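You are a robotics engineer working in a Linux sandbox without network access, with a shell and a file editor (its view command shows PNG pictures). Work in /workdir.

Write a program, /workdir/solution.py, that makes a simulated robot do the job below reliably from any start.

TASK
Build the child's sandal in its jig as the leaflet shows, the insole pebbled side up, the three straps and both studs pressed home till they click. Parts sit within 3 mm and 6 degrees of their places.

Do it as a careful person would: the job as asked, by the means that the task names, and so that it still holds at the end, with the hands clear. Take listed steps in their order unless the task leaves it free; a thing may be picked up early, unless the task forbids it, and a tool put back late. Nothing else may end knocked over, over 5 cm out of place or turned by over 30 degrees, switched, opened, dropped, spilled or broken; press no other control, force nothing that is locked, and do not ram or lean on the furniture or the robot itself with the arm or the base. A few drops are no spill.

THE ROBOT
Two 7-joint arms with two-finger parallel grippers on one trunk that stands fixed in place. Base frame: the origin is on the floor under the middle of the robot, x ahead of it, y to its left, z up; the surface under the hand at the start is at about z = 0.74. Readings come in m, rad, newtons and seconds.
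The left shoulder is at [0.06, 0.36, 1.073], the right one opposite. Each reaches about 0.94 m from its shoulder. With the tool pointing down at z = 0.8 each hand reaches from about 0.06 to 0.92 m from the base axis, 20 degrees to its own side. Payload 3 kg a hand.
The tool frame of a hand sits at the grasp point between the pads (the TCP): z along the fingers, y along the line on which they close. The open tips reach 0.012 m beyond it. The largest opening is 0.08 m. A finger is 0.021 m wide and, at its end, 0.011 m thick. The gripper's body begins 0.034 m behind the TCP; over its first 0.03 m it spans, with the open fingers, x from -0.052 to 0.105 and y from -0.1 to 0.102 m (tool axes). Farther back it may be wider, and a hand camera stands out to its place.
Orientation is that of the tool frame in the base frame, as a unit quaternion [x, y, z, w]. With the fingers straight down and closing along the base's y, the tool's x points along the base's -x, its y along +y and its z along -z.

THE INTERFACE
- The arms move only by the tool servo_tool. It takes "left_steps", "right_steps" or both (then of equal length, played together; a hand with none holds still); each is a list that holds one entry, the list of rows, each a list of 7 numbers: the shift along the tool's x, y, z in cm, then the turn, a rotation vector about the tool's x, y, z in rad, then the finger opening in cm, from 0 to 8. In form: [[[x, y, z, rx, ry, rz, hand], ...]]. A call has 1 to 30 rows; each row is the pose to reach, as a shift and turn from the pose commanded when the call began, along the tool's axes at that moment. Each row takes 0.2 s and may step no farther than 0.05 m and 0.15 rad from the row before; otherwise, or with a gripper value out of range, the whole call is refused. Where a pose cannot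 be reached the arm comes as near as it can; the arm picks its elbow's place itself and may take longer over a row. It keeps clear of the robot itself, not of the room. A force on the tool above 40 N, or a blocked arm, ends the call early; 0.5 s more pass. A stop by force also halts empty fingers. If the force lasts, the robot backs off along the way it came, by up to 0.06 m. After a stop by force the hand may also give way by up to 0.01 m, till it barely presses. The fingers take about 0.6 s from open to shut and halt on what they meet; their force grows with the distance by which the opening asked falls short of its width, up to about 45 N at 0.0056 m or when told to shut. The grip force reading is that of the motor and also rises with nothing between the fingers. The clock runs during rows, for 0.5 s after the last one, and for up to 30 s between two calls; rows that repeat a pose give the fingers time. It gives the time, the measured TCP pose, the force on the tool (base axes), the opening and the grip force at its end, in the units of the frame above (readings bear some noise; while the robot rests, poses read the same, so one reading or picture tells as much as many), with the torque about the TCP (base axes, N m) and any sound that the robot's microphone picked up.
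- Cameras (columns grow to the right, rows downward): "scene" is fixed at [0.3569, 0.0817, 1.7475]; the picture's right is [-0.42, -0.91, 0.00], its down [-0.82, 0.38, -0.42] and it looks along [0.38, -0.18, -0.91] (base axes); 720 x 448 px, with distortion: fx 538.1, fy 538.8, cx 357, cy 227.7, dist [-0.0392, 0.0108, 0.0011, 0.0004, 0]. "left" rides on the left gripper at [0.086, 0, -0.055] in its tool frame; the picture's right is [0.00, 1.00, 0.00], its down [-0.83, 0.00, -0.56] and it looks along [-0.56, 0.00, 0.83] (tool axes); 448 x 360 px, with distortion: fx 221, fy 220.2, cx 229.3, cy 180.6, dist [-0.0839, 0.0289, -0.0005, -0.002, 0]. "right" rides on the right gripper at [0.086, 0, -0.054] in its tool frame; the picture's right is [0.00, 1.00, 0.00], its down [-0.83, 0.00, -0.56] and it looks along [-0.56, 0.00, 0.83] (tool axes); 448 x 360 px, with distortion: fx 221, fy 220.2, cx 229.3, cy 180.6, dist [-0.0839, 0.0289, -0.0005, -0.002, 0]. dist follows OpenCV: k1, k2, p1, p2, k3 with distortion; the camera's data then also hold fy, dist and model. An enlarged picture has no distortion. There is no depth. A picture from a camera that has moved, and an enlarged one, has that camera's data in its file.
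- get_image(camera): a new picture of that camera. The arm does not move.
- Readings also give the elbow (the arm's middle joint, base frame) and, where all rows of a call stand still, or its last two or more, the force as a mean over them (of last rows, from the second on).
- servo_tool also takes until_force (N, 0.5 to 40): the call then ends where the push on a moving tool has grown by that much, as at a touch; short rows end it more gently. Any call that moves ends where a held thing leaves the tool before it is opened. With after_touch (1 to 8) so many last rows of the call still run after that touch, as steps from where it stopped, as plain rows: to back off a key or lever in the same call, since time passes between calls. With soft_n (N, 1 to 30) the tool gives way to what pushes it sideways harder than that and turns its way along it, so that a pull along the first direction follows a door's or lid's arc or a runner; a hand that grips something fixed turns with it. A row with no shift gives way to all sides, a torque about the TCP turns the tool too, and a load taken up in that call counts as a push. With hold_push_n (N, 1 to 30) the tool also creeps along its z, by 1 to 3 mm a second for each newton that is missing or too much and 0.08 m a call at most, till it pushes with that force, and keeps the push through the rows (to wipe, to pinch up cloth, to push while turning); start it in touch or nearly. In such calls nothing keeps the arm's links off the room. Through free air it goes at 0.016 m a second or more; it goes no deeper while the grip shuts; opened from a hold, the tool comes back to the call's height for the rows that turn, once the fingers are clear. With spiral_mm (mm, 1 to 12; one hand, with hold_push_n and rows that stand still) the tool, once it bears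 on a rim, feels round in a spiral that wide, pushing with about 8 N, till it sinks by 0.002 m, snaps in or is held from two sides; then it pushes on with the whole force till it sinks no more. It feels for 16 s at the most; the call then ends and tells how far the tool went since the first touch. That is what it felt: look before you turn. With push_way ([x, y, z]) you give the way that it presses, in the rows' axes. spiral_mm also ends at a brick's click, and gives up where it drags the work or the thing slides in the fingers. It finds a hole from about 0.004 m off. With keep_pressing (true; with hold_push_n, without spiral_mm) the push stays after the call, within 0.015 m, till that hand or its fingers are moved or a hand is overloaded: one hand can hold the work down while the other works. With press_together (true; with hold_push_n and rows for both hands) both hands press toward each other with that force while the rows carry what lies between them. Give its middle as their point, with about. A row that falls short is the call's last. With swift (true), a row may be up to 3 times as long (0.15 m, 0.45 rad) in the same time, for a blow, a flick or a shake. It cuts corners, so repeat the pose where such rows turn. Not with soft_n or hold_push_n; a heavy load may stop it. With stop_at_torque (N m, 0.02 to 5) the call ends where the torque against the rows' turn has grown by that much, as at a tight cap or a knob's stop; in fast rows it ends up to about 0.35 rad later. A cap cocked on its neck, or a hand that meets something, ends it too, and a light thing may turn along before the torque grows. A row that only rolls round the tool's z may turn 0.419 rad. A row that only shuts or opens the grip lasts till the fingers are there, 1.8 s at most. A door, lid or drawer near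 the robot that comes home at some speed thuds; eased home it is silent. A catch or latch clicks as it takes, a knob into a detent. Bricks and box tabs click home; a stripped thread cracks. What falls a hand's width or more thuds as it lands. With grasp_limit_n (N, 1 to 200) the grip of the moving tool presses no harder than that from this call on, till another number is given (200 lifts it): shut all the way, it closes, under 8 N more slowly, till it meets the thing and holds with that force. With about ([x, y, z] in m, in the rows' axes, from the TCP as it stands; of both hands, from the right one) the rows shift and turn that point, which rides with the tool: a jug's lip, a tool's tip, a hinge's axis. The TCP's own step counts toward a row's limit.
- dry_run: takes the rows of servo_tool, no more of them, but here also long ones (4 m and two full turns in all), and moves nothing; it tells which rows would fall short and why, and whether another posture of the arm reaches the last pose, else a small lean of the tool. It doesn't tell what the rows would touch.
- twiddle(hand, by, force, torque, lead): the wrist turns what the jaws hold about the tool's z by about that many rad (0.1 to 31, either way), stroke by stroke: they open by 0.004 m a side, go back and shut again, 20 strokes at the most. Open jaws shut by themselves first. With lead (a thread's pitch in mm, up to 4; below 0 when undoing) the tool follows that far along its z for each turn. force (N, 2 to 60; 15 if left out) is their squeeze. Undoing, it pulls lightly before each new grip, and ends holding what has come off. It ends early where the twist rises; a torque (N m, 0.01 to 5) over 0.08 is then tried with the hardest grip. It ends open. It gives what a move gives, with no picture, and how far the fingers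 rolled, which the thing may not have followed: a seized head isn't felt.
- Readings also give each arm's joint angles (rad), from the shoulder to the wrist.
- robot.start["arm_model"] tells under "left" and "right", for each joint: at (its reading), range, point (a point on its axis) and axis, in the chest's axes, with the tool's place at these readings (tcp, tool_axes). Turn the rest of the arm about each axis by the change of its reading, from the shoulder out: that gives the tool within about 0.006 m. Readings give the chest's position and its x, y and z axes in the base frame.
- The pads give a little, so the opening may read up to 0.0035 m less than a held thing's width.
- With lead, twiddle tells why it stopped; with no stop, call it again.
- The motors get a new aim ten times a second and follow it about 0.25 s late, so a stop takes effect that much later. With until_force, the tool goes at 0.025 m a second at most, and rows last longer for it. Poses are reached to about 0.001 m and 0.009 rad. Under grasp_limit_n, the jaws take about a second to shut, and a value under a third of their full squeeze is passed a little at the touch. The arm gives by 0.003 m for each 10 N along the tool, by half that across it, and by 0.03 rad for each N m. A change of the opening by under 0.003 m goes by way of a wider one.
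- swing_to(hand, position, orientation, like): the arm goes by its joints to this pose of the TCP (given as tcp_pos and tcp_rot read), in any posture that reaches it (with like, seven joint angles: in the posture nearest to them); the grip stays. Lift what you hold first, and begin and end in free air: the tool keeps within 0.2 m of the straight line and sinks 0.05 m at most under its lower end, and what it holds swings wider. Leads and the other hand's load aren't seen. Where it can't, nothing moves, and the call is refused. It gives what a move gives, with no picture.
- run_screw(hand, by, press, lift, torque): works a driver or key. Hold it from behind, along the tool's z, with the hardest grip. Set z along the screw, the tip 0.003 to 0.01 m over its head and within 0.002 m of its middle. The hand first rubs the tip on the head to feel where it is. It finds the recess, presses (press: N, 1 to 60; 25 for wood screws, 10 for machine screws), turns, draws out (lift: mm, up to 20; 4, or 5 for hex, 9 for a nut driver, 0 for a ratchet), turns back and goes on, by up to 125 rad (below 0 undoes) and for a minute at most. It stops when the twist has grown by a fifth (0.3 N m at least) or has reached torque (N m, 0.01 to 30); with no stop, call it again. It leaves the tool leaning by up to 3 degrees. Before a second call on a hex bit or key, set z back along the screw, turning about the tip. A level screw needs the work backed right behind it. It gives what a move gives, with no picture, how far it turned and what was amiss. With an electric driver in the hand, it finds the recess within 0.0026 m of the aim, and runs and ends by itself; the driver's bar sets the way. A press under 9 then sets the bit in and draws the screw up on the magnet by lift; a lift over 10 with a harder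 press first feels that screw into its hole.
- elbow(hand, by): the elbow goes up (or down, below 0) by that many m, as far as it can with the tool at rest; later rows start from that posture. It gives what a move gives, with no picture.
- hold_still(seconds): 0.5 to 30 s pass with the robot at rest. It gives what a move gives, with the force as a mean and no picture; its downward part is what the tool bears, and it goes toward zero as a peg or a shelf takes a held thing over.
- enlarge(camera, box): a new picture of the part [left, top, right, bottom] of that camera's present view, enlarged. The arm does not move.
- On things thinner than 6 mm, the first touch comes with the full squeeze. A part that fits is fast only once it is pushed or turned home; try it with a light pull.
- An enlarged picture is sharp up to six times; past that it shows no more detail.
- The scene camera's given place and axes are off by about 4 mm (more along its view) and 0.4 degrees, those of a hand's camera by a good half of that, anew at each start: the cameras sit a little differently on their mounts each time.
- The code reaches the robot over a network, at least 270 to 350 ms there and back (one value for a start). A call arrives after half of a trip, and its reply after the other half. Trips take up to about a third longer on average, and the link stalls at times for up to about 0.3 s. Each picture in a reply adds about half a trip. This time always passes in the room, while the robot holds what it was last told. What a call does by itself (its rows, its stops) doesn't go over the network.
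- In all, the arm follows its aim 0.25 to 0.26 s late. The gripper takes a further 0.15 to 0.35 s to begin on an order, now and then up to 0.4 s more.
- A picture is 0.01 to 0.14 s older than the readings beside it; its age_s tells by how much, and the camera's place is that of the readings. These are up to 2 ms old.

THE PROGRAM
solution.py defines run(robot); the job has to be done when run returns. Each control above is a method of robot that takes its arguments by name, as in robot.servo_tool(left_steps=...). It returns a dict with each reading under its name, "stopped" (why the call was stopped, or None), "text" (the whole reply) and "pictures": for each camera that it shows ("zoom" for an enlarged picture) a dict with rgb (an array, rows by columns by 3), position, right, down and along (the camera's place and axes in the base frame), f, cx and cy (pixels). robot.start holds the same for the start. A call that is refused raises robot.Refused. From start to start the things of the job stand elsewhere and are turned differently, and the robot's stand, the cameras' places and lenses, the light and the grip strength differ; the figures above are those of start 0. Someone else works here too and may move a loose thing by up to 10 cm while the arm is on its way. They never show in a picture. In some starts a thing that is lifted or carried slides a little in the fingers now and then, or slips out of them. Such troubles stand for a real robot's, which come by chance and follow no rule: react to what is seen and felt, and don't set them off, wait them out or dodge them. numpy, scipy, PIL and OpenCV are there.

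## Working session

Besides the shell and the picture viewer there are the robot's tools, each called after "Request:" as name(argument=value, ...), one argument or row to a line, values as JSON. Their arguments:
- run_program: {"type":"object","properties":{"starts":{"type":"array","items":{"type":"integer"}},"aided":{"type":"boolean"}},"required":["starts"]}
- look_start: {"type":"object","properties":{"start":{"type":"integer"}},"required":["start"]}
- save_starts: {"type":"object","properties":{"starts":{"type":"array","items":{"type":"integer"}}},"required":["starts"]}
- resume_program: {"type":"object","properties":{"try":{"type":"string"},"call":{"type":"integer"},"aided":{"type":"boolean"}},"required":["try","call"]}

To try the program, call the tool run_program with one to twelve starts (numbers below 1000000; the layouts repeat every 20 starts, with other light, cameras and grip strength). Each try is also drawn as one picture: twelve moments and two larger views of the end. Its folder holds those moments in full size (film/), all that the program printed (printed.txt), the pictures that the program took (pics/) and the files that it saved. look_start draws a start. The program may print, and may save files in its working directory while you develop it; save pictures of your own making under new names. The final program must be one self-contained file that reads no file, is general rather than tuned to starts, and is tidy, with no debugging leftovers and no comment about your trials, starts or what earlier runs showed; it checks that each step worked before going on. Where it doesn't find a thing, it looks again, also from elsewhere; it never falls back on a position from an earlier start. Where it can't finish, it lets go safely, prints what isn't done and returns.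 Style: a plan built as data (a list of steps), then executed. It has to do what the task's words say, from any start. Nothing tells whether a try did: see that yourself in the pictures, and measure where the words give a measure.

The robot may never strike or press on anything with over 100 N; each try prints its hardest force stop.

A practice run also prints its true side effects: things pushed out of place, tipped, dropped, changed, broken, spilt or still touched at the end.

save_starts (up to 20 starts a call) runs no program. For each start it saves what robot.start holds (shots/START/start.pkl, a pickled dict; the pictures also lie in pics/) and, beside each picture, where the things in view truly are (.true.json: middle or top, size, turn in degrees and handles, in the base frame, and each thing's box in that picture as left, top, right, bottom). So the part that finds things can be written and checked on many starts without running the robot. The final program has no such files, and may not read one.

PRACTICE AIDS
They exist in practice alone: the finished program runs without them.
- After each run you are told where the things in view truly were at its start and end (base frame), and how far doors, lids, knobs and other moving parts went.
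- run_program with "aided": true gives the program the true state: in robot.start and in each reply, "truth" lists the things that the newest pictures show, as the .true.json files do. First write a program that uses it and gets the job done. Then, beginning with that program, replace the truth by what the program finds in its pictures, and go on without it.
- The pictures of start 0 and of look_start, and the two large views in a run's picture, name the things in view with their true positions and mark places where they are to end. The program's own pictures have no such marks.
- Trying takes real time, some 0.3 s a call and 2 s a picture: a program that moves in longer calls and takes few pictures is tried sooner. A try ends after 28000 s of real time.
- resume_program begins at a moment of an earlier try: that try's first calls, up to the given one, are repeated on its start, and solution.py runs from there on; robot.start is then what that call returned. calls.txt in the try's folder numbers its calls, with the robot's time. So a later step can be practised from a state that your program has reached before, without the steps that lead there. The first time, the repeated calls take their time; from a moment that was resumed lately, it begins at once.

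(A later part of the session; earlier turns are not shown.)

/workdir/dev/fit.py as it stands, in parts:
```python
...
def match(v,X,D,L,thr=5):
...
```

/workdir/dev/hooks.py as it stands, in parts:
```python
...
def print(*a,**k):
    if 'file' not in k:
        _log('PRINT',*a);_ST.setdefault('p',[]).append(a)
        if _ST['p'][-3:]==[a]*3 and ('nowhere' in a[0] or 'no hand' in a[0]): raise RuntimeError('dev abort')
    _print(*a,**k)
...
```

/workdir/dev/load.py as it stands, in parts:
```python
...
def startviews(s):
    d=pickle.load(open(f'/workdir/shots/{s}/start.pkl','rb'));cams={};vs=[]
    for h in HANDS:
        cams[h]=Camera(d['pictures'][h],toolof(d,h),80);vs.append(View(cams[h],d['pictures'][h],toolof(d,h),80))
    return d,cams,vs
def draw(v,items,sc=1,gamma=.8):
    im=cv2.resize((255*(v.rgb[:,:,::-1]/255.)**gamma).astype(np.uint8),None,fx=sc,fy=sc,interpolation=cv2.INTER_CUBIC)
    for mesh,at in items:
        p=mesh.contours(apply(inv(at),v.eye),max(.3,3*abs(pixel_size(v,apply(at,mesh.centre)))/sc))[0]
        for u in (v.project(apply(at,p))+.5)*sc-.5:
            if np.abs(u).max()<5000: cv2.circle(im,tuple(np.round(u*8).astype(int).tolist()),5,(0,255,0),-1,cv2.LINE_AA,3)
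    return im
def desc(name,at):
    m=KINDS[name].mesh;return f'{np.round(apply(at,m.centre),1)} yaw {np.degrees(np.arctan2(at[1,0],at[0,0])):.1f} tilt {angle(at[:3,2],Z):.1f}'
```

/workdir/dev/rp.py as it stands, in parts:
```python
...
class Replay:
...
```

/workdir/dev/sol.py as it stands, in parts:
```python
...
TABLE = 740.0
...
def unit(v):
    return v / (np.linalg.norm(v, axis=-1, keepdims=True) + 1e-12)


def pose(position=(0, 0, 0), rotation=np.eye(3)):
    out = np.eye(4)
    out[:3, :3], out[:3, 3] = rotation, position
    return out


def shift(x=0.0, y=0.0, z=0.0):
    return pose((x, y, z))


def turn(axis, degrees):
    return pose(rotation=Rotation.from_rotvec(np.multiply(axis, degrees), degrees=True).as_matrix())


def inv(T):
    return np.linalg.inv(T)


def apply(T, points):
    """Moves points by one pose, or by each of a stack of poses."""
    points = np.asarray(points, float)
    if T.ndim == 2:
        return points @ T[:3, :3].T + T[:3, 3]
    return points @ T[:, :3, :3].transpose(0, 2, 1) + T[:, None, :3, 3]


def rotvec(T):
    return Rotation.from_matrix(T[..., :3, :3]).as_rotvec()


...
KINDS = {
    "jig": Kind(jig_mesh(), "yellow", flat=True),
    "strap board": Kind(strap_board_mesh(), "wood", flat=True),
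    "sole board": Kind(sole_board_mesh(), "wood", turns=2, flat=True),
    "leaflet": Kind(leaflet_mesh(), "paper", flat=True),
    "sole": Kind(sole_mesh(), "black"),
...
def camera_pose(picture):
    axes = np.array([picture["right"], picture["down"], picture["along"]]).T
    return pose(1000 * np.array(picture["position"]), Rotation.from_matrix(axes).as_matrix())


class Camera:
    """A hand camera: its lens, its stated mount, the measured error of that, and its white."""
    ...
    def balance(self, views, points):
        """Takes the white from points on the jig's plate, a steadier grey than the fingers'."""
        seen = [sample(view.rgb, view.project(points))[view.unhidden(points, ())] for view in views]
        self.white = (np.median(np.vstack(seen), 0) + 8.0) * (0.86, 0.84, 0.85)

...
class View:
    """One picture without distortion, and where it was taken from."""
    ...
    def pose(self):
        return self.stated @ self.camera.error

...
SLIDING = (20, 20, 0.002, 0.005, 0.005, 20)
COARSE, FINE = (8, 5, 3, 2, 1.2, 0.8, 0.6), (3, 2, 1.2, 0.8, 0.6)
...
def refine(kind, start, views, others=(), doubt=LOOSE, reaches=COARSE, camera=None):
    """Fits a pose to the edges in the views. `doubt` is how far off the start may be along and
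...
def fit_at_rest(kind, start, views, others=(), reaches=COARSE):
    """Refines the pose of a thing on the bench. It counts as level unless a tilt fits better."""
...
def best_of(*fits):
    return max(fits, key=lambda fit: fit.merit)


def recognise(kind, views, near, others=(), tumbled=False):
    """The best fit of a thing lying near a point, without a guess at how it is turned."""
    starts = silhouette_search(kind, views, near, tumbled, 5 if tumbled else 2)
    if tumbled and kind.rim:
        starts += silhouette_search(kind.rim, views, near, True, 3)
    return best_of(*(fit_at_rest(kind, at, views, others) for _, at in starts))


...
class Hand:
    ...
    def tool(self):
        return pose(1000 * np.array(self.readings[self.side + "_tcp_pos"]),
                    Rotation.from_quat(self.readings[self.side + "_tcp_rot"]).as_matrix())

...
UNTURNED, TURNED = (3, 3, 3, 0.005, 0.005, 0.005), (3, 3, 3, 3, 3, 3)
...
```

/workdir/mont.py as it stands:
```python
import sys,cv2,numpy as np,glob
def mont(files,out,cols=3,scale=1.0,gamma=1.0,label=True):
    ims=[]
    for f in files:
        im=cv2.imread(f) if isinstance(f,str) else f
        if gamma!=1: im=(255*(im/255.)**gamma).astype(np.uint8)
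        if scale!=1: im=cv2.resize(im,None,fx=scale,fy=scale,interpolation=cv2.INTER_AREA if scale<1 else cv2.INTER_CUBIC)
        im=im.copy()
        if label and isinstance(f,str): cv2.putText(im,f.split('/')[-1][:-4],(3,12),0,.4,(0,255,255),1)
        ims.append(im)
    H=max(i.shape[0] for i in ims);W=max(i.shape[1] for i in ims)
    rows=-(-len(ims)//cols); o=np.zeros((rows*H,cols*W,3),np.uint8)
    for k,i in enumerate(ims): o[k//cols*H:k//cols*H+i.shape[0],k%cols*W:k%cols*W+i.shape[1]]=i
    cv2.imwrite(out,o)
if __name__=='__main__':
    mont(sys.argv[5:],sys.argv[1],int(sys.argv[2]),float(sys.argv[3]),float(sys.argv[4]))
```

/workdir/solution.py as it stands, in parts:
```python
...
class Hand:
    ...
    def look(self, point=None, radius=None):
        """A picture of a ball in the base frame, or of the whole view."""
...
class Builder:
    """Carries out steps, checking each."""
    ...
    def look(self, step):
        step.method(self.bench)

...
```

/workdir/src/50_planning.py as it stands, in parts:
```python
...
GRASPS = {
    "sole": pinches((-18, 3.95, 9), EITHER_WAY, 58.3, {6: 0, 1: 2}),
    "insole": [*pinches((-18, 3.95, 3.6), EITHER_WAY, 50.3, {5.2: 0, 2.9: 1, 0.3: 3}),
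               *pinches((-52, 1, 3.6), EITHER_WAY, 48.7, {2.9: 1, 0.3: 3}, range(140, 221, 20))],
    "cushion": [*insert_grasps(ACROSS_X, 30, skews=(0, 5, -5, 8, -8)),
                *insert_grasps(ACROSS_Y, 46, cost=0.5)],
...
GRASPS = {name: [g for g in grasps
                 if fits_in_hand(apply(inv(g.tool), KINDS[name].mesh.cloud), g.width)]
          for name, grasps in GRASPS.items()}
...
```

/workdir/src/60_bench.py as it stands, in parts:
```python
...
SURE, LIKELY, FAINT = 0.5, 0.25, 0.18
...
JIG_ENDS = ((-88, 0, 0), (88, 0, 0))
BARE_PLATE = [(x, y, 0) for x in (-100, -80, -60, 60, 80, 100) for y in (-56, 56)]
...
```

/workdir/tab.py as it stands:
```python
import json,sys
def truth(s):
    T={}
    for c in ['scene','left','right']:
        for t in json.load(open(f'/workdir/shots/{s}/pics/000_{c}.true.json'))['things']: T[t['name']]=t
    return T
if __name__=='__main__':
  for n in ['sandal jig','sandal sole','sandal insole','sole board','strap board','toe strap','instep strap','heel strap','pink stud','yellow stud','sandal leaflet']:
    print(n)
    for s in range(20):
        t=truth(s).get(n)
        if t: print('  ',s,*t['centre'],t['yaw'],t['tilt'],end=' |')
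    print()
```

```bash
cd /workdir/dev; export OMP_NUM_THREADS=1 OPENBLAS_NUM_THREADS=1; cat > h82.py <<'EOF'
from load import *
import json
np.set_printoptions(precision=2,suppress=True,linewidth=200)
d,cams,vs=startviews(2)
R='/workdir/runs/035_start82/pics/'
def pic(n):
    p=json.load(open(R+n+'.json'));p['rgb']=cv2.imread(R+n+'.png')[:,:,::-1].copy();return p
p0=pic('000_left');print({k:v for k,v in p0.items() if k!='rgb'})
mount=cams['left'].stated_mount
cam=Camera(p0,camera_pose(p0)@inv(mount),80)
def view(n,op=80):
    p=pic(f'{n:03d}_zoom');return View(cam,p,camera_pose(p)@inv(mount),op)
# calibrate on the left camera's jig pictures
cal=[view(n) for n in (8,9,12,13,16,17,19,20,23,24)]
jig=KINDS['jig']
at=shift(665,15,TABLE)
best=None
for a in (0,180):
  for z in (0,):
    f=fit_at_rest(jig,at@turn(Z,a),cal[2::3])
    if best is None or f.grade>best.grade: best=f
f=refine(jig,best.pose,cal,(),SLIDING,COARSE+FINE[2:],cam);print(f.grades,desc('jig',f.pose),cam.error[:3,3])
cam.balance(cal,apply(f.pose,BARE_PLATE));J=f.pose
kind=KINDS['sole']
src=recognise(kind,[view(69),view(71)],np.array([702,180,769.]));print('src',desc('sole',src.pose),src.grades)
ims=[]
for ns in ((85,87),(308,310)):
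  v=view(ns[0],56)
  g=min(GRASPS['sole'],key=lambda g:np.linalg.norm(rotvec(J@g.tool@inv(v.tool)))*100+g.cost if hasattr(g,'cost') else 0)
  print('grasp',g.tool[:3,3], 'tool',v.tool[:3,3],np.degrees(rotvec(J@g.tool@inv(v.tool))))
  held=inv(g.tool)
  for n in ns:
    v=view(n,56);at=v.tool@held
    fit=best_of(*(refine(kind,shift(z=-s)@at,[v],(),UNTURNED,FINE) for s in (0,3.5,7)))
    reaches=COARSE[1:] if fit.grade<SURE else FINE
    turned=refine(kind,fit.pose,[v],(),TURNED,reaches)
    print(n,'unturned',round(fit.grade,2),apply(fit.pose-at,kind.mesh.centre),'turned',round(turned.grade,2),apply(turned.pose-at,kind.mesh.centre),np.degrees(rotvec(turned.pose@inv(at))))
    grip=apply(at,apply(g.tool,8*Z))
    for a in (-12,-8,-4,4,8,12):
        st=pose(grip)@turn(Y,a)@pose(-grip)@at
        t=refine(kind,st,[v],(),TURNED,COARSE[1:])
        print('   start',a,round(t.grade,2),apply(t.pose-at,apply(g.tool,8*Z)),np.degrees(rotvec(t.pose@inv(at))))
    fit=turned if turned.grade>fit.grade+.05 else fit
    ims.append(draw(v,[(kind.mesh,fit.pose)],2))
    gp=apply(g.tool,8*Z)
    moved,ray=apply(fit.pose,gp)-apply(at,gp),unit(apply(at,gp)-v.eye)
    w=ray*(2,2,.15);depth=-(w@moved)/(w@ray+(kind.mesh.radius/70)**2)
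    held=inv(v.tool)@pose(depth*ray)@fit.pose;print('   depth',depth,'moved',moved)
for ns in ((128,130),(153,155),(176,178),(267,269),(290,292)):
    f=recognise(kind,[view(n) for n in ns],apply(J,kind.mesh.centre),[(jig.mesh,J)],True);f=best_of(f,fit_at_rest(kind,J,[view(n) for n in ns],[(jig.mesh,J)]))
    print(ns,f.grades,apply(f.pose-J,kind.mesh.centre),np.degrees(rotvec(f.pose@inv(J))),apply(f.pose-J,JIG_ENDS))
mont(ims,'/workdir/pics/h82.png',2,1.0)
EOF
python3 h82.py; sed -n '/^class Grasp/,/^def insert_grasps/p' ../src/50_planning.py
```

```text
{'position': [0.5305, 0.2651, 1.1341], 'right': [0.0003, 1.0, -0.0005], 'down': [0.8267, -0.0001, 0.5627], 'along': [0.5627, -0.0006, -0.8267], 'f': 221.0, 'cx': 229.3, 'cy': 180.6, 'fy': 220.2, 'dist': [-0.0839, 0.0289, -0.0005, -0.002, 0], 'model': 'radial', 'age_s': 0.115}
[0.11994868342127643, 0.14696998749851886, 0.44778693601783515, 0.1097367794058028, 0.1940731046530638, 0.4757076174480457, 0.18800914480230743, 0.11708292647800131, 0.35964049211190546, None] [666.4  14.6 740. ] yaw -1.2 tilt 0.0 [ 3.51 -3.05  5.18]
src [701.2 179.7 765.7] yaw 4.1 tilt 0.8 [0.6976862501591984, 0.6191756872786268]
grasp [-18.     3.95  15.  ] tool [647.99  19.66 799.24] [-0.18  0.1  -1.49]
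85 unturned 0.29 [ 0.47  1.05 -3.6 ] turned 0.35 [ 1.11  2.3  -2.46] [ 0.04  1.21 -0.63]
   start -12 0.25 [-0.16  0.59 -0.53] [-1.84 -9.18 -0.39]
   start -8 0.27 [0.26 0.96 0.58] [-1.57 -7.31 -0.33]
   start -4 0.25 [-0.43  0.85 -0.41] [-0.92 -4.61  0.62]
   start 4 0.38 [0.47 1.57 0.86] [-0.1   3.55 -0.04]
   start 8 0.32 [-0.52  1.7   0.33] [-1.36  7.52  0.46]
   start 12 0.26 [-0.2   1.28  1.2 ] [-0.98 11.03  0.77]
   depth -0.49613259119520803 moved [ 1.08  2.5  -2.08]
87 unturned 0.37 [0.37 0.44 0.28] turned 0.45 [0.9  0.44 0.6 ] [-0.35  1.08 -0.85]
   start -12 0.24 [ 0.17 -0.03  0.84] [ -1.36 -10.33   0.1 ]
   start -8 0.26 [0.25 0.17 1.81] [-0.8  -8.99 -0.27]
   start -4 0.32 [-0.55  1.27  0.62] [ 0.56 -3.06  0.71]
   start 4 0.33 [-0.03  0.72  1.03] [1.52 4.3  0.91]
   start 8 0.25 [-0.51  0.4   0.33] [-1.47  7.88  0.91]
   start 12 0.26 [-0.79  1.88  0.41] [ 0.19 12.62  1.46]
   depth -0.39612658204863416 moved [0.9  0.68 0.91]
grasp [-18.     3.95  15.  ] tool [647.07  18.   799.79] [-0.14 -0.14 -1.28]
308 unturned 0.33 [-0.42  1.63 -2.02] turned 0.66 [-0.57  3.46 -1.94] [-1.01  0.07 -0.14]
   start -12 0.23 [-0.83  0.55  0.52] [-1.88 -9.08 -0.15]
   start -8 0.34 [-0.32  1.55  2.27] [-0.77 -6.58 -1.27]
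   start -4 0.35 [-1.29  1.8   1.42] [-0.75 -2.69 -1.26]
   start 4 0.39 [-1.06  1.94  1.24] [-1.06  2.98  1.28]
   start 8 0.21 [-0.49  1.35  0.77] [-0.09  7.82  0.45]
   start 12 0.23 [-0.21  1.63  1.11] [-1.13 10.42 -0.07]
   depth 0.2796008864538014 moved [-0.56  3.43 -2.  ]
310 unturned 0.63 [-0.24  0.03  0.15] turned 0.64 [-0.24  0.01  0.16] [-0.06 -0.01 -0.02]
   start -12 0.24 [-0.81  0.59  0.94] [  0.7  -11.9   -0.15]
   start -8 0.31 [-1.19  0.44  0.06] [ 0.75 -4.94  0.38]
   start -4 0.55 [-0.15  0.06  0.63] [ 0.53 -0.62  0.1 ]
   start 4 0.3 [-1.01  0.29 -0.36] [ 1.09  3.99 -0.13]
   start 8 0.28 [-1.18  0.04  1.41] [ 0.97  8.88 -0.04]
   start 12 0.23 [-1.07  0.35  0.79] [ 0.18 12.51 -0.09]
   depth 0.1144727711801845 moved [-0.24  0.03  0.15]
(128, 130) [0.6073344683048182, 0.6643735805771843] [ 2.31  0.17 13.72] [-1.17 -2.43  0.  ] [[ 2.85 -0.1   9.95]
 [ 2.69 -0.02 17.49]]
(153, 155) [0.6379212944785545, 0.6750512391682888] [ 2.08  1.   14.74] [-0.31 -2.05 -0.17] [[ 2.54  1.18 11.6 ]
 [ 2.41  0.69 17.9 ]]
(176, 178) [0.6331321103528464, 0.6846823638938005] [ 1.49  0.92 14.69] [-0.33 -2.   -0.01] [[ 1.93  0.87 11.62]
 [ 1.82  0.85 17.77]]
(267, 269) [0.7032897516063491, 0.7068075646772375] [ 2.26  2.11 14.87] [ 1.94 -2.36  0.96] [[ 2.75  1.07 11.34]
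 [ 2.64  3.91 18.5 ]]
(290, 292) [0.6132504077972665, 0.658125361418819] [ 0.17  1.27 14.23] [ 0.06 -1.83  0.67] [[ 0.54  0.26 11.44]
 [ 0.48  2.31 17.05]]
class Grasp:
    """A tool pose in a thing's own frame, the width between the pads, their skew against the
    thing's faces, how poor a hold it is, how awkward it is for setting the thing in, and how
    much the width may change as the thing turns between the pads."""
    tool: np.ndarray
    width: float
    skew: float = 0.0
    cost: float = 0.0
    awkward: float = 0.0
    slack: float = 0.0

    def holds(self, opening):
        return max(self.width - 4.5 - self.slack, 0.8) < opening < self.width + 2.5 + self.slack


LEANS, HALF_ROUND = range(-50, 51, 10), range(-90, 91, 10)
ALL_ROUND, FINELY_ROUND = range(-180, 180, 10), range(-180, 180, 5)
ACROSS_X, ACROSS_Y, ACROSS_Z = [turn(Z, 90)], [np.eye(4)], [turn(X, 90)]
EITHER_WAY = [np.eye(4), turn(Z, 180)]


def pinches(point, frames, width, bites, leans=LEANS, skews=(0,), cost=0.0, awkward=0.0):
    """Grasps round a point. The pads close along the y of a frame, and the hand leans about that
    line or is skewed out of square. `bites` maps how far the tips go past the point to a cost."""
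    grasps = []
    for frame, bite, lean, skew in itertools.product(frames, bites, leans, skews):
        anchor = (-4.5 * np.clip(np.sin(np.radians(2 * lean)) * 1.5, -1, 1), 0,
                  TIP - bite - width / 2 * abs(np.sin(np.radians(skew))))
        tool = pose(point) @ frame @ DOWN @ turn(Y, lean) @ turn(X, skew) @ inv(pose(anchor))
        grasps.append(Grasp(tool, width, skew, cost + bites[bite] + abs(skew) / 2.5, awkward))
    return grasps


def insert_grasps(frames, width, **options):
```

```bash
cd /workdir/dev; export OMP_NUM_THREADS=1 OPENBLAS_NUM_THREADS=1; sed -i 's/^at=shift(665,15,TABLE)/at=shift(665,15,TABLE-jig.mesh.points[:,2].min())/' h82.py; python3 h82.py
```

```text
{'position': [0.5305, 0.2651, 1.1341], 'right': [0.0003, 1.0, -0.0005], 'down': [0.8267, -0.0001, 0.5627], 'along': [0.5627, -0.0006, -0.8267], 'f': 221.0, 'cx': 229.3, 'cy': 180.6, 'fy': 220.2, 'dist': [-0.0839, 0.0289, -0.0005, -0.002, 0], 'model': 'radial', 'age_s': 0.115}
[0.7608243546848369, 0.6841157998568972, 0.5757802126871611, 0.7722093648797982, 0.6263462788257127, 0.6877501923735909, 0.702730206265209, 0.5813453746514737, 0.5969691324722537, None] [665.   14.8 751.9] yaw -0.0 tilt 0.0 [ 0.07 -0.92  3.45]
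src [701.7 179.6 768.2] yaw 4.1 tilt 0.1 [0.7509576536816641, 0.7342111425223661]
grasp [-18.     3.95  15.  ] tool [647.99  19.66 799.24] [-0.18  0.09 -0.36]
85 unturned 0.33 [-0.28  0.03 -1.37] turned 0.39 [-0.    1.18  0.21] [-1.35  1.41 -0.63]
   start -12 0.25 [ 0.1  -0.29  0.61] [ -1.24 -10.84  -0.1 ]
   start -8 0.25 [0.5  0.14 0.47] [-0.11 -6.35 -0.3 ]
   start -4 0.26 [0.1  0.91 0.54] [-0.06 -2.77  0.28]
   start 4 0.35 [0.21 0.78 2.28] [-1.22  3.13 -0.45]
   start 8 0.26 [-0.01  0.8   0.79] [-1.38  8.76  0.05]
   start 12 0.26 [-0.02  1.04  0.29] [-1.26 10.59  1.48]
   depth 0.0338383589784569 moved [-0.05  1.29  0.55]
87 unturned 0.37 [-0.15  0.07  0.07] turned 0.39 [-0.05  0.21  0.63] [ 0.6   0.61 -0.38]
   start -12 0.23 [-0.15 -0.4   0.92] [  0.8  -11.12   0.37]
   start -8 0.3 [-0.22  0.49  0.67] [ 2.04 -3.79  0.12]
   start -4 0.32 [-0.19  0.57  0.8 ] [ 2.01 -3.42  0.32]
   start 4 0.27 [-0.25 -0.05  0.72] [0.65 4.55 0.09]
   start 8 0.26 [ 0.27 -0.36  0.26] [-0.18  7.49  0.27]
   start 12 0.23 [-0.07  0.62  0.2 ] [ 0.22 12.7   0.11]
   depth 0.0687449280597898 moved [-0.15  0.07  0.07]
grasp [-18.     3.95  15.  ] tool [647.07  18.   799.79] [-0.14 -0.14 -0.15]
308 unturned 0.65 [0.18 1.1  0.37] turned 0.65 [0.13 1.11 0.39] [-0.1   0.19 -0.02]
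   start -12 0.24 [-0.7   0.44  1.34] [ -2.21 -11.17  -0.35]
   start -8 0.29 [-0.94  0.94  0.11] [-0.68 -5.07  0.34]
   start -4 0.55 [0.26 1.09 0.91] [ 0.03 -0.5  -0.04]
   start 4 0.34 [-0.5   0.11 -0.54] [-3.3   2.63 -0.95]
   start 8 0.25 [-1.37  0.5   1.18] [0.64 8.84 0.12]
   start 12 0.23 [-0.63  1.27  1.21] [-0.37 12.42  0.15]
   depth -0.0706453683177702 moved [0.18 1.1  0.37]
310 unturned 0.63 [ 0.06 -0.   -0.06] turned 0.63 [ 0.    0.02 -0.02] [-0.14  0.17 -0.04]
   start -12 0.24 [-0.6   0.43  1.05] [ -0.16 -11.31  -0.25]
   start -8 0.28 [-1.1   0.25  0.16] [-0.13 -5.58  0.13]
   start -4 0.54 [0.09 0.06 0.54] [ 0.43 -0.48  0.06]
   start 4 0.34 [-0.64  0.4   0.58] [1.53 2.88 0.12]
   start 8 0.28 [-0.94  0.04  1.46] [1.19 9.11 0.02]
   start 12 0.24 [-0.55  0.49  1.3 ] [ 0.87 11.78  0.11]
   depth -0.030367766903523975 moved [ 0.06 -0.   -0.06]
(128, 130) [0.7351001148355742, 0.7193419426050416] [4.09 0.24 4.62] [-0.58 -2.89 -1.23] [[ 4.79  1.98  0.18]
 [ 4.52 -1.73  9.09]]
(153, 155) [0.7299020039805366, 0.7017789960190193] [3.9  0.31 4.91] [-0.37 -3.02 -1.18] [[ 4.64  2.04  0.27]
 [ 4.35 -1.57  9.57]]
(176, 178) [0.7236745143519836, 0.707878993362578] [3.36 0.24 4.86] [-0.29 -3.02 -1.03] [[ 4.09  1.74  0.24]
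 [ 3.82 -1.39  9.51]]
(267, 269) [0.7326892949394396, 0.7171600961173864] [4.04 1.49 5.2 ] [ 1.92 -3.13 -0.09] [[ 4.78  2.07  0.46]
 [ 4.51  1.63 10.05]]
(290, 292) [0.7253802405612229, 0.7075315505478644] [2.05 0.61 4.55] [ 0.89 -2.92 -0.37] [[2.73 1.38 0.1 ]
 [2.5  0.18 9.06]]
```

```bash
cd /workdir/dev; export OMP_NUM_THREADS=1 OPENBLAS_NUM_THREADS=1; sed -n '1,/^ims=/p' h82.py > h82b.py; cat >> h82b.py <<'EOF'
for n in (85,87):
    v=view(n,56)
    g=min(GRASPS['sole'],key=lambda g:np.linalg.norm(rotvec(J@g.tool@inv(v.tool)))*100+g.cost)
    at=v.tool@inv(g.tool);gp=apply(g.tool,8*Z);grip=apply(at,gp);res=[]
    for a in (-8,-4,0,4,8):
      for x in (-10,-5,0,5,10):
        for z in (0,-5):
          st=pose(grip+(x,0,z))@turn(Y,a)@pose(-grip)@at
          t=refine(kind,st,[v],(),TURNED,COARSE[1:]);res.append((t.grade,(a,x,z),t))
    res.sort(key=lambda r:-r[0])
    for gr,s,t in res[:6]: print(n,s,round(gr,2),apply(t.pose-at,gp),np.degrees(rotvec(t.pose@inv(at))))
    ims+=[draw(v,[(kind.mesh,at)],2),draw(v,[(kind.mesh,res[0][2].pose)],2)]
mont(ims,'/workdir/pics/h82.png',2,1.0)
EOF
python3 h82b.py
```

```text
{'position': [0.5305, 0.2651, 1.1341], 'right': [0.0003, 1.0, -0.0005], 'down': [0.8267, -0.0001, 0.5627], 'along': [0.5627, -0.0006, -0.8267], 'f': 221.0, 'cx': 229.3, 'cy': 180.6, 'fy': 220.2, 'dist': [-0.0839, 0.0289, -0.0005, -0.002, 0], 'model': 'radial', 'age_s': 0.115}
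[0.7608243546848369, 0.6841157998568972, 0.5757802126871611, 0.7722093648797982, 0.6263462788257127, 0.6877501923735909, 0.702730206265209, 0.5813453746514737, 0.5969691324722537, None] [665.   14.8 751.9] yaw -0.0 tilt 0.0 [ 0.07 -0.92  3.45]
src [701.7 179.6 768.2] yaw 4.1 tilt 0.1 [0.7509576536816641, 0.7342111425223661]
85 (0, 5, 0) 0.58 [5.   1.19 0.85] [ 0.48  2.47 -1.59]
85 (4, 5, 0) 0.57 [4.86 1.12 0.99] [ 0.36  2.55 -1.51]
85 (0, 10, -5) 0.56 [ 6.55  1.19 -0.32] [ 0.63  1.78 -1.72]
85 (0, 10, 0) 0.55 [ 6.61  1.19 -0.31] [ 0.62  1.77 -1.69]
85 (4, 10, 0) 0.44 [6.93 0.9  1.24] [ 0.32  3.13 -1.2 ]
85 (0, 5, -5) 0.43 [ 4.03  0.97 -0.85] [-0.93  0.97 -0.92]
87 (4, 5, 0) 0.57 [5.03 1.21 0.93] [ 0.44  2.45 -1.58]
87 (0, 5, 0) 0.56 [4.94 1.18 0.95] [ 0.49  2.45 -1.56]
87 (0, 10, 0) 0.55 [ 6.8   1.11 -0.31] [ 0.7   1.75 -1.59]
87 (0, 10, -5) 0.54 [ 6.85  1.11 -0.35] [ 0.75  1.76 -1.55]
87 (4, 10, 0) 0.42 [7.39 1.06 0.92] [ 0.81  2.96 -1.22]
87 (0, 5, -5) 0.39 [ 3.69  0.78 -1.57] [-1.54  0.31 -0.37]
```

View /workdir/pics/h82.png

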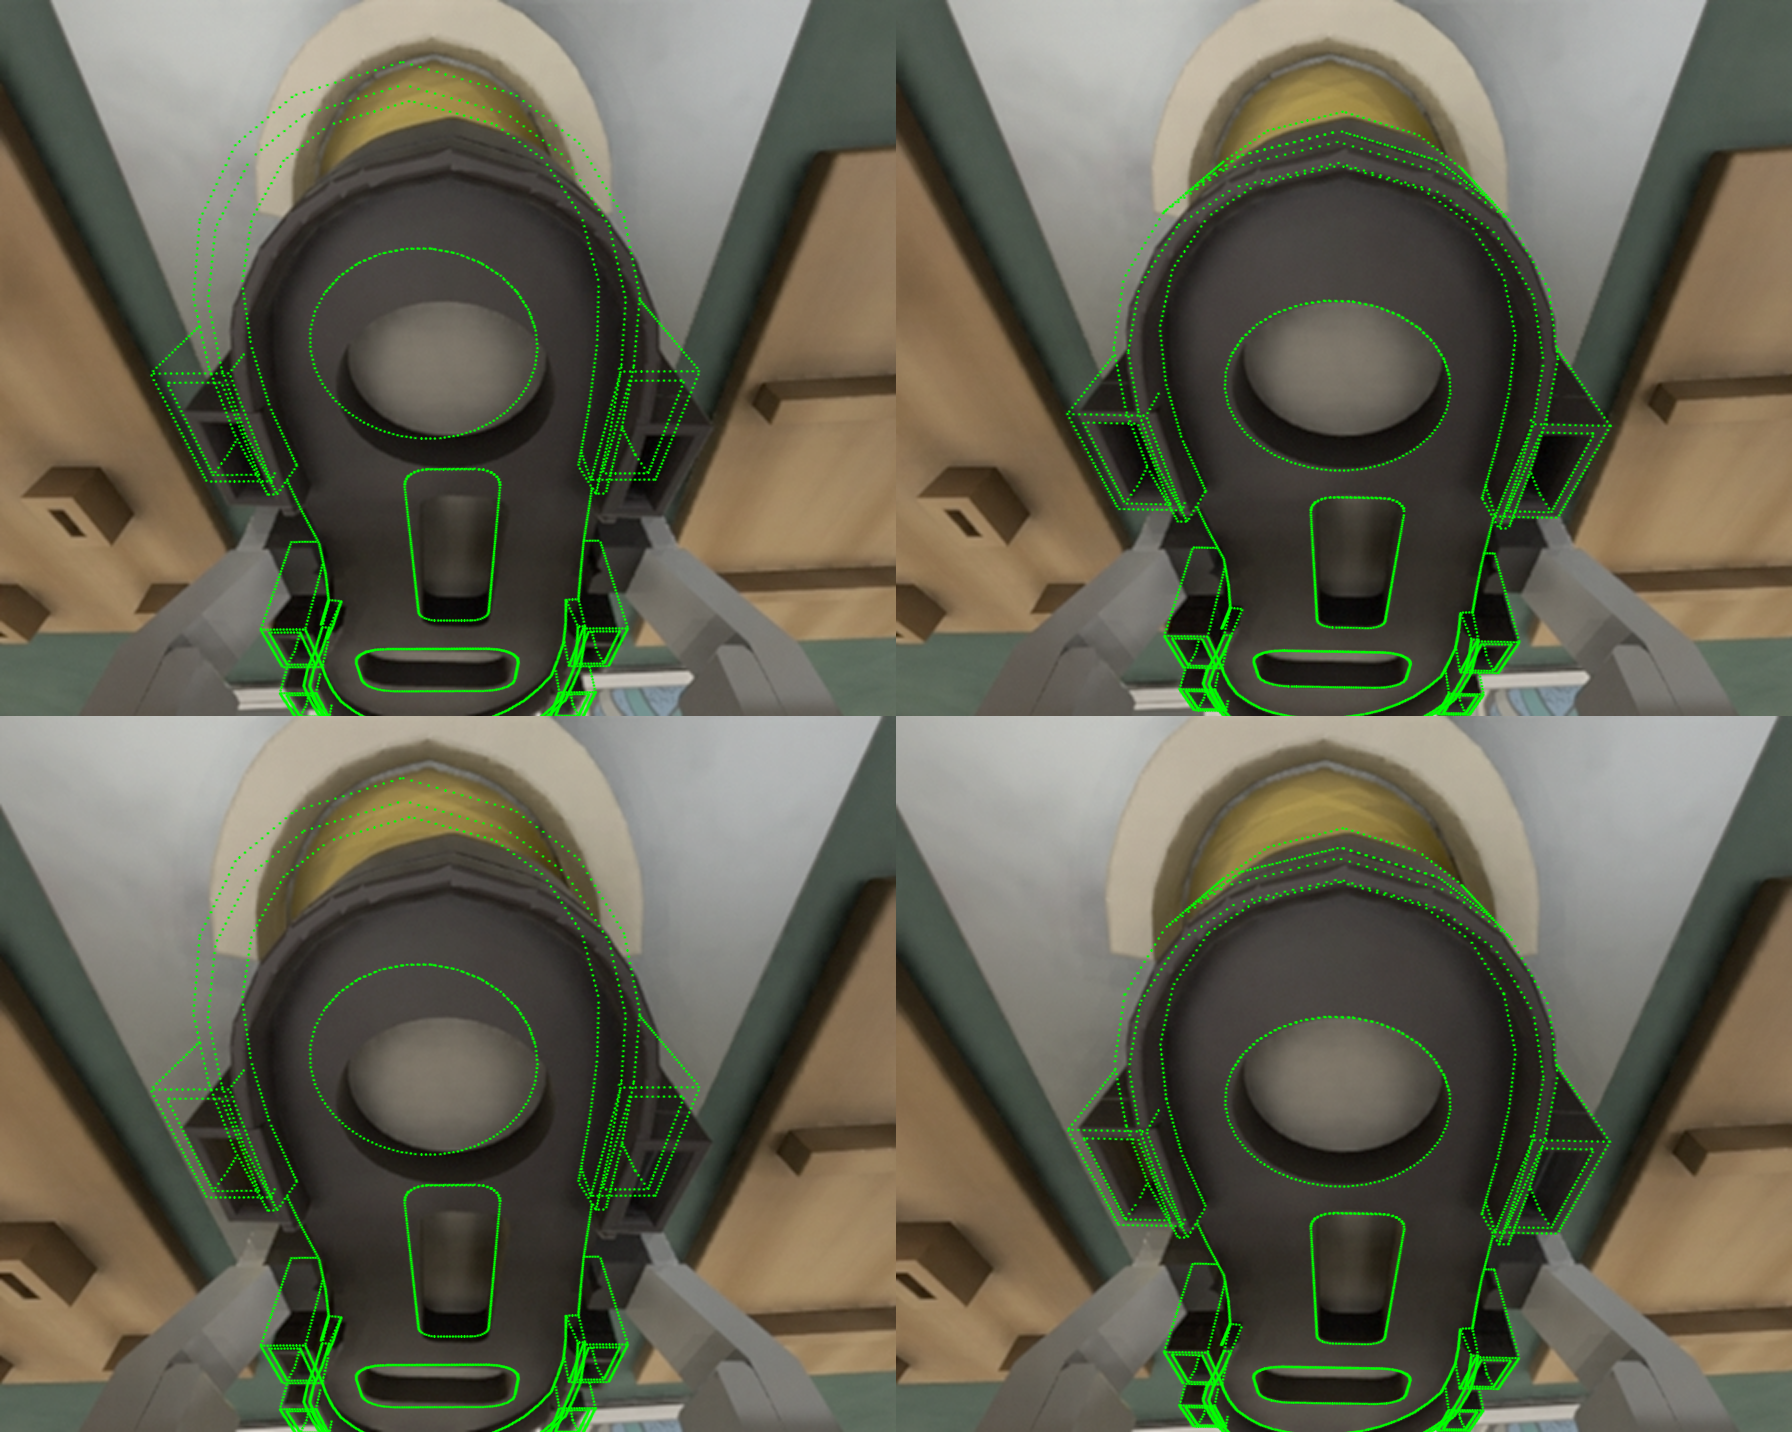

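```bash
cd /workdir; python3 - <<'EOF'
import glob,re,collections,numpy as np
G=collections.defaultdict(list);low=[]
for f in sorted(glob.glob('runs/0[23]*/dev.txt')):
    name=None
    L=open(f).read().split('\n')
    for i,l in enumerate(L):
        m=re.match(r'\[(\d+) \d+s\] picked (.*) [\d.]+$',l)
        if m: name=m[2]
        m=re.match(r'\[(\d+) \d+s\] hold ([\d.]+) ([\d.]+) ([\d.]+)',l)
        if m:
            g=max(float(m[2]),float(m[3]));G[name].append(g)
            if g<.5: low.append((f.split('/')[1],m[1],name,m[2],m[3],m[4],L[i+1][:110]))
for n,g in G.items(): print(n,len(g),np.percentile(g,[0,2,10,50,90]).round(2))
print(len(low))
for l in low: print(*l)
EOF
ls -d runs/0[23]*/rec.pkl | wc -l; du -sh runs; df -h /workdir | tail -1
```

```text
sole 168 [0.31 0.56 0.59 0.68 0.77]
instep strap 209 [0.38 0.61 0.76 0.81 0.88]
cushion 140 [0.39 0.81 0.85 0.89 0.93]
shank 132 [0.22 0.34 0.78 0.87 0.91]
ring 133 [0.77 0.78 0.79 0.81 0.83]
core 128 [0.83 0.85 0.9  0.94 0.96]
insole 138 [0.53 0.68 0.8  0.89 0.93]
toe strap 193 [0.38 0.56 0.73 0.82 0.88]
heel strap 211 [0.25 0.45 0.56 0.77 0.88]
pink stud 123 [0.36 0.56 0.76 0.88 0.95]
yellow stud 128 [0.49 0.76 0.81 0.86 0.92]
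32
021_start0 138 cushion 0.39 0.37 5.07 [138 316s] load shift [3.1,-0.1,5.3] rot [0.,0.,-0.] open 28.80
021_start0 140 cushion 0.30 0.43 10.47 [140 318s] load shift [0.2,0.2,0.4] rot [8.1,-0.8,6.5] open 28.80
021_start10 463 heel strap 0.49 0.49 0.24 [463 997s] load shift [-0.1,0.2,0.7] rot [0.,0.,0.] open 65.20
021_start10 465 heel strap 0.43 0.43 0.27 [465 999s] load shift [0.1,0.,-0.1] rot [0.,-0.,0.] open 65.20
023_start19 688 pink stud 0.17 0.36 7.96 [688 1272s] load shift [1.2,0.6,0.4] rot [0.4,7.8,1.9] open 17.60
023_start4 1043 yellow stud 0.45 0.49 13.00 [1043 2152s] load shift [-0.4,0.4,-0.3] rot [-0.,0.,0.] open 20.70
023_start4 1045 yellow stud 0.49 0.45 11.04 [1045 2154s] load shift [0.1,0.,0.1] rot [-0.,-0.,0.] open 20.70
023_start9 1346 heel strap 0.25 0.25 0.60 [1346 2834s] load shift [-0.1,0.4,-0.2] rot [-0.,0.,0.] open 64.90
023_start9 1348 heel strap 0.30 0.29 0.44 [1348 2836s] load shift [-0.1,0.,0.2] rot [-0.,0.,0.] open 64.90
024_start4 535 instep strap 0.36 0.38 3.05 [535 1172s] load shift [-0.4,-0.7,1.6] rot [0.,-0.,0.] open 4.70
024_start4 537 instep strap 0.39 0.42 4.41 [537 1176s] load shift [0.8,0.,-0.5] rot [-0.,-0.,0.] open 4.70
025_start15 256 toe strap 0.28 0.39 6.24 [256 547s] load shift [2.2,0.2,5.8] rot [-0.7,6.2,0.1] open 3.40
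025_start15 261 toe strap 0.30 0.38 5.73 [261 554s] load shift [0.6,0.,-2.4] rot [-0.4,5.7,0.1] open 3.40
026_start23 375 heel strap 0.49 0.49 0.41 [375 741s] load shift [-0.1,-0.5,-0.2] rot [0.,-0.,-0.] open 65.50
026_start25 469 heel strap 0.48 0.48 0.09 [469 839s] load shift [-0.1,0.2,1.3] rot [0.,-0.,0.] open 65.20
026_start25 471 heel strap 0.43 0.43 0.08 [471 841s] load shift [0.1,0.,-0.1] rot [0.,-0.,0.] open 65.20
026_start26 137 shank 0.23 0.23 0.37 [137 256s] PRINT shank: the shank is not as it should be in the fingers; looking again.
026_start26 202 shank 0.47 0.45 0.26 [202 383s] load shift [-0.1,0.1,-0.5] rot [0.,0.,0.] open 14.80
026_start26 204 shank 0.39 0.39 0.30 [204 385s] load shift [-0.1,0.,0.1] rot [0.,0.,0.] open 14.80
026_start27 138 shank 0.25 0.24 0.39 [138 243s] load shift [0.,-0.3,0.2] rot [0.,-0.,0.] open 14.90
026_start27 140 shank 0.22 0.22 0.37 [140 245s] PRINT shank: the shank is not as it should be in the fingers; looking again.
026_start27 205 shank 0.46 0.45 0.62 [205 369s] load shift [0.1,-0.,1.] rot [-0.,0.,0.] open 14.50
027_start30 346 heel strap 0.46 0.45 0.40 [346 640s] load shift [-0.3,-0.,-0.2] rot [0.,0.,0.] open 64.80
027_start30 348 heel strap 0.48 0.48 0.39 [348 642s] load shift [-0.2,0.,0.2] rot [0.,0.,0.] open 64.80
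027_start33 344 heel strap 0.46 0.48 0.69 [344 651s] load shift [-0.1,-0.2,0.8] rot [0.,-0.,0.] open 65.10
028_start45 375 heel strap 0.45 0.46 0.88 [375 690s] load shift [-0.3,-0.2,0.6] rot [-0.,-0.,0.] open 65.10
028_start45 377 heel strap 0.45 0.44 0.86 [377 692s] load shift [-0.1,0.,0.1] rot [-0.,-0.,0.] open 65.10
028_start50 120 sole 0.31 0.32 1.02 [120 344s] load shift [0.,0.1,-0.5] rot [-0.,-0.,0.] open 56.70
028_start50 122 sole 0.30 0.31 1.68 [122 347s] load shift [0.2,0.,7.1] rot [-0.,-0.,-0.] open 56.70
033_start44 394 toe strap 0.30 0.43 2.70 [394 759s] load shift [0.5,-0.7,0.2] rot [2.4,0.7,-1.] open 20.40
034_start70 367 heel strap 0.49 0.49 0.30 [367 661s] load shift [-0.1,-0.,0.8] rot [0.,-0.,0.] open 65.00
034_start70 369 heel strap 0.45 0.45 0.31 [369 663s] load shift [0.1,0.,-0.] rot [0.,-0.,0.] open 65.00
81
6.2G	runs
/dev/vda        252G  9.2G   72G  12% /
```

```bash
cd /workdir; for r in runs/0[23]*/; do n=$(grep -c PRESS $r/dev.txt 2>/dev/null); [ -n "$n" ] && [ "$n" != 0 ] && echo "$r $(grep PRESS $r/dev.txt | sed 's/.*PRESS //' | tr '\n' ',')"; done; cat dev/mc.py | head -40
```

```text
runs/021_start0/ cushion,
runs/021_start10/ insole,
runs/021_start13/ core,
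runs/021_start14/ core,
runs/021_start3/ core,
runs/023_start12/ ring,
runs/023_start15/ ring,insole,insole,
runs/023_start16/ cushion,
runs/023_start2/ insole,insole,
runs/023_start4/ sole,shank,shank,yellow stud,yellow stud,
runs/023_start7/ insole,insole,insole,insole,insole,insole,toe strap,toe strap,sole,sole,
runs/025_start4/ sole,
runs/026_start29/ ring,
runs/027_start31/ core,
runs/027_start38/ cushion,insole,
runs/027_start39/ yellow stud,
runs/028_start43/ core,
runs/028_start45/ core,
runs/028_start48/ core,
runs/028_start49/ ring,
runs/028_start50/ sole,sole,
runs/028_start51/ core,
runs/030_start53/ core,
runs/033_start41/ cushion,sole,sole,sole,heel strap,sole,
runs/033_start44/ sole,sole,core,sole,
runs/033_start47/ sole,sole,heel strap,
runs/033_start53/ sole,sole,toe strap,heel strap,sole,sole,sole,sole,sole,sole,sole,
runs/034_start62/ core,
runs/034_start64/ core,
runs/034_start66/ cushion,core,
runs/034_start70/ core,
"""Monte Carlo of drops: makes drops.pkl"""
from t3 import *
def settle(name,at,rel,rng):
    m=KINDS[name].mesh;P=np.vstack([m.points,m.cloud[:500]])-m.cloud.mean(0);H=rel.maps[0]
    def height(R,xy):
        p=P@R.T;c=(p[:,:2]+xy-rel.CORNER+.5).astype(int);return (H[c[:,0],c[:,1]]-p[:,2]).max()
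    R=at[:3,:3];xy=apply(at,m.cloud.mean(0))[:2];h=height(R,xy)
    for k in range(1500):
        s=rng.choice([.3,1,3])*(1 if k<1200 else .3)
        w=rng.normal(size=3)*s*.04*(1,1,.3);R2=Rotation.from_rotvec(w).as_matrix()@R;xy2=xy+rng.normal(size=2)*s*.6
        h2=height(R2,xy2)
        if h2<h-.02*np.linalg.norm(xy2-xy): R,xy,h=R2,xy2,h2
    return pose(np.r_[xy,h],R)@pose(-m.cloud.mean(0))
if __name__=='__main__':
  rng=np.random.default_rng(1);out=[]
  for s in range(20):
    B=builder(s);b=B.bench
    for st in PLAN:
        if not isinstance(st,Fitting): continue
        n=st.part;rel=b.relief(n);src=b.places[n];goal=B.goal(st);c=KINDS[n].mesh.centre
        for k in range(3 if n in('core','pink stud','yellow stud','shank','ring') else 2):
            t=rng.random();p=(1-t)*apply(src,c)+t*apply(goal,c)+rng.normal(size=3)*12
            tum=Rotation.from_rotvec(rng.normal(size=3)*(.1 if n in('sole','insole') else rng.choice([.2,.8]))).as_matrix()
            at=pose(p,tum@(src if t<.5 else goal)[:3,:3])@pose(-c)
            out.append((s,n,{**b.places,n:settle(n,at,rel,rng)},list(B.done)))
        b.places[n]=goal;B.done.add(n)
  pickle.dump(out,open('drops.pkl','wb'))
```

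```bash
mkdir -p /tmp/hl && cd /workdir/dev; export OMP_NUM_THREADS=1 OPENBLAS_NUM_THREADS=1; cat > hl.py <<'EOF'
"""replays a run with its own code and dumps every in-hand check"""
import sys,os,importlib.util,pickle
from rp import *
run,upto=sys.argv[1],int(sys.argv[2])
os.makedirs(f'/tmp/hl/{run}',exist_ok=True);os.chdir(f'/tmp/hl/{run}')
spec=importlib.util.spec_from_file_location('S',f'/workdir/runs/{run}/solution.py');S=importlib.util.module_from_spec(spec);sys.modules['S']=S;spec.loader.exec_module(S)
R=Replay(run,upto);out=[];old=S.Builder.check_load
def new(s,h):
    held=h.load.held.copy();k=R.k;seen=[];look=h.look
    h.look=lambda *a:(seen.append(look(*a)),seen[-1])[1]
    try: return old(s,h)
    finally:
        del h.look
        if seen:
            v=seen[0];out.append(dict(run=run,call=k+1,name=h.load.name,held=held,after=h.load.held.copy(),grasp=h.load.grasp.tool,picture=R.R[k+1][2]['pictures']['zoom'],tool=v.tool,opening=h.opening,error=h.camera.error,white=h.camera.white,mount=h.camera.stated_mount))
S.Builder.check_load=new
try: S.run(R,False)
except End as e: print(run,e)
pickle.dump(out,open(f'/tmp/hl/{run}.pkl','wb'));print(run,len(out),R.k)
EOF
time (printf '%s\n' "028_start50 330" "021_start0 145" "025_start15 265" "024_start4 540" "033_start44 400" "034_start70 372" "028_start45 380" "023_start19 692" | timeout 570 xargs -P2 -L1 python3 hl.py 2>&1 | grep -v looking)
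```

```text
021_start0 end
021_start0 6 146
028_start50 end
028_start50 10 331
025_start15 end
025_start15 4 266
033_start44 end
033_start44 16 401
034_start70 end
034_start70 18 373
028_start45 end
028_start45 18 381
024_start4 end
024_start4 14 541
023_start19 end
023_start19 21 693
real	6m49.532s
user	11m40.609s
sys	0m21.674s
```

```bash
cd /workdir/dev; export OMP_NUM_THREADS=1 OPENBLAS_NUM_THREADS=1; cat > hl2.py <<'EOF'
from load import *
np.set_printoptions(precision=1,suppress=True,linewidth=200)
d,cams,vs=startviews(2)
def cases():
    for f in sorted(glob.glob('/tmp/hl/*.pkl')):
        for c in pickle.load(open(f,'rb')):
            cam=cams['left'];cam.mounts=[c['mount']]*50;cam.error=c['error'];cam.white=c['white']
            p={**c['picture'],'rgb':cv2.imdecode(c['picture']['rgb'],1)}
            c['view']=View(cam,p,c['tool'],c['opening']);yield c
if __name__=='__main__':
  ims=[]
  for c in cases():
    view,kind=c['view'],KINDS[c['name']];at=view.tool@c['held'];gp=apply(c['grasp'],8*Z)
    fit=best_of(*(refine(kind,shift(z=-s)@at,[view],(),UNTURNED,FINE) for s in (0,3.5,7)))
    turned=refine(kind,fit.pose,[view],(),TURNED,COARSE[1:] if fit.grade<SURE else FINE)
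    fit=turned if turned.grade>fit.grade+.05 else fit
    if fit.grade<.55:
        res=[]
        for x in (-10,-5,0,5,10):
            for z in (0,5,10):
                st=view.tool@shift(x,0,z)@c['held']
                t=refine(kind,st,[view],(),TURNED,COARSE[1:]);res.append((t.grade,(x,z),t))
        res.sort(key=lambda r:-r[0])
        print(c['run'],c['call'],c['name'],'old',round(fit.grade,2),apply(inv(view.tool)@(fit.pose-at),gp),np.degrees(rotvec(inv(view.tool)@fit.pose@inv(c['held']))))
        for gr,s,t in res[:3]: print('     ',s,round(gr,2),apply(inv(view.tool)@t.pose,gp)-apply(c['held'],gp),np.degrees(rotvec(inv(view.tool)@t.pose@inv(c['held']))))
        for q in (fit,res[0][2]):
            im=draw(view,[(kind.mesh,q.pose)],1);cv2.putText(im,f"{c['run']} {c['call']} {q.grade:.2f}",(3,16),0,.5,(0,255,255),2);ims.append(im)
  mont(ims,'/workdir/pics/hl.png',6,.75)
EOF
python3 hl2.py
```

```text
021_start0 138 cushion old 0.39 [3.3 0.8 5.1] [ 0. -0. -0.]
      (-10, 5) 0.62 [-1.5 -0.3  0.5] [4.5 0.2 1.6]
      (-5, 0) 0.59 [-1.3  0.1  0.4] [4.  0.1 0.3]
      (-5, 5) 0.59 [-1.9  0.1  0.8] [ 3.6  0.  -0.1]
021_start0 140 cushion old 0.43 [ 1.2 -1.7 -0.5] [ 8.1 -0.8  6.4]
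      (-10, 0) 0.55 [-4.4 -0.1 -4.8] [4.3 0.2 1.2]
      (-10, 5) 0.54 [-4.4  0.  -4.8] [4.2 0.2 1. ]
      (-5, 0) 0.53 [-4.3  0.  -4.9] [4.2 0.2 0.9]
023_start19 688 pink stud old 0.36 [0.4 0.5 1.2] [0.4 7.8 1.9]
      (-5, 5) 0.36 [0.2 0.5 1.4] [0.2 7.9 1.8]
      (0, 0) 0.36 [0.4 0.5 1.2] [0.4 7.8 1.9]
      (-10, 10) 0.35 [-0.1  0.5  1.6] [-0.   8.   1.7]
024_start4 535 instep strap old 0.42 [ 1.2 -1.2  0.8] [ 2.8 -0.   3.7]
      (5, 0) 0.68 [ 1.9 -1.4 -0.7] [ 1.7 -8.6  1.2]
      (5, 5) 0.54 [-0.8 -0.8  2.7] [-0.5 -3.6  4.2]
      (10, 0) 0.53 [ 4.8 -1.7  0.2] [-3.6 -2.9 -2.2]
024_start4 537 instep strap old 0.39 [ 1.  -0.  -0.6] [-0. -0.  0.]
      (5, 0) 0.66 [ 4.1 -0.4 -3.3] [ 0.3 -8.9 -1.4]
      (5, 5) 0.53 [-0.3 -0.   2. ] [-0.5 -2.7  3.8]
      (0, 5) 0.53 [-0.4 -0.   2.1] [-0.4 -2.7  3.9]
025_start15 256 toe strap old 0.39 [6.2 0.5 1.5] [-0.7  6.2  0.1]
      (-5, 5) 0.51 [-3.7  0.2  3. ] [ 0.4 17.3  0.4]
      (0, 5) 0.46 [2.1 0.5 2.5] [ 0.5 12.4 -0.9]
      (-5, 10) 0.45 [-5.  -0.1  7.7] [ 2.4 13.6  1.4]
025_start15 261 toe strap old 0.37 [ 3.6  0.2 -6. ] [-0.6  5.7 -0.2]
      (-10, 0) 0.65 [-8.9 -0.  -2.2] [ 1.  16.9  0. ]
      (-5, 0) 0.54 [-4.7  0.3 -3.3] [ 0.6 13.7 -1.1]
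      (-5, 5) 0.35 [-5.6  0.7  3.4] [3.3 5.7 0.4]
028_start45 375 heel strap old 0.46 [-0.5  0.3  0.8] [-0. -0.  0.]
      (-5, 0) 0.46 [-0.6  0.3  0.6] [-0.1 -0.8  0.2]
      (0, 0) 0.46 [-0.6  0.3  0.5] [-0.1 -0.8  0.2]
      (0, 5) 0.46 [-0.7  0.3  0.6] [-0.2 -0.8  0.2]
028_start45 377 heel strap old 0.45 [-0.3  0.5  0.1] [-0. -0.  0.]
      (-5, 0) 0.44 [-0.4  0.5  0. ] [-0.2 -0.8  0.2]
      (0, 0) 0.44 [-0.4  0.5  0. ] [-0.2 -0.8  0.2]
      (-5, 5) 0.44 [-0.4  0.5  0. ] [-0.2 -0.8  0.2]
028_start50 120 sole old 0.31 [ 0.1  0.2 -0.5] [-0. -0.  0.]
      (-5, 0) 0.5 [-5.4  0.2 -0.6] [-0.6  2.2  1.9]
      (-10, 0) 0.48 [-7.2  0.2  0.8] [-1.1  1.5  1.8]
      (-10, 5) 0.47 [-7.5  0.2  1. ] [-1.2  1.4  1.6]
028_start50 122 sole old 0.3 [-0.   0.  -0.1] [-0. -0.  0.]
      (-10, 0) 0.52 [-6.9  0.2  1. ] [-1.   1.6  2. ]
      (-5, 0) 0.51 [-5.6  0.2  0.1] [-0.8  2.1  2. ]
      (-10, 5) 0.48 [-7.4  0.   1.4] [-1.1  1.3  1.7]
033_start44 394 toe strap old 0.43 [ 1.2 -2.6  0. ] [ 2.6  0.6 -1.1]
      (5, 0) 0.43 [ 5.8 -2.3 -1.3] [3.1 7.3 0.6]
      (-5, 5) 0.43 [ 1.1 -2.8  0.1] [ 2.2  0.6 -0.9]
      (0, 5) 0.43 [ 1.1 -2.5  0.2] [ 2.5  0.5 -0.5]
034_start70 367 heel strap old 0.49 [ 0.  -0.1  0.7] [ 0. -0.  0.]
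      (0, 0) 0.49 [ 0.  -0.1  0.7] [ 0.1 -0.1  0.3]
      (0, 5) 0.49 [ 0.  -0.1  0.7] [ 0.1 -0.1  0.3]
      (-5, 5) 0.49 [-0.  -0.1  0.7] [ 0.1 -0.1  0.3]
034_start70 369 heel strap old 0.45 [ 0.1 -0.1 -0.1] [ 0. -0.  0.]
      (-5, 0) 0.45 [ 0.2 -0.1 -0.1] [ 0.2 -0.   0.2]
      (0, 5) 0.45 [ 0.1 -0.1 -0. ] [ 0.2 -0.   0.2]
      (0, 0) 0.45 [ 0.2 -0.1 -0.1] [ 0.2 -0.   0.2]
```

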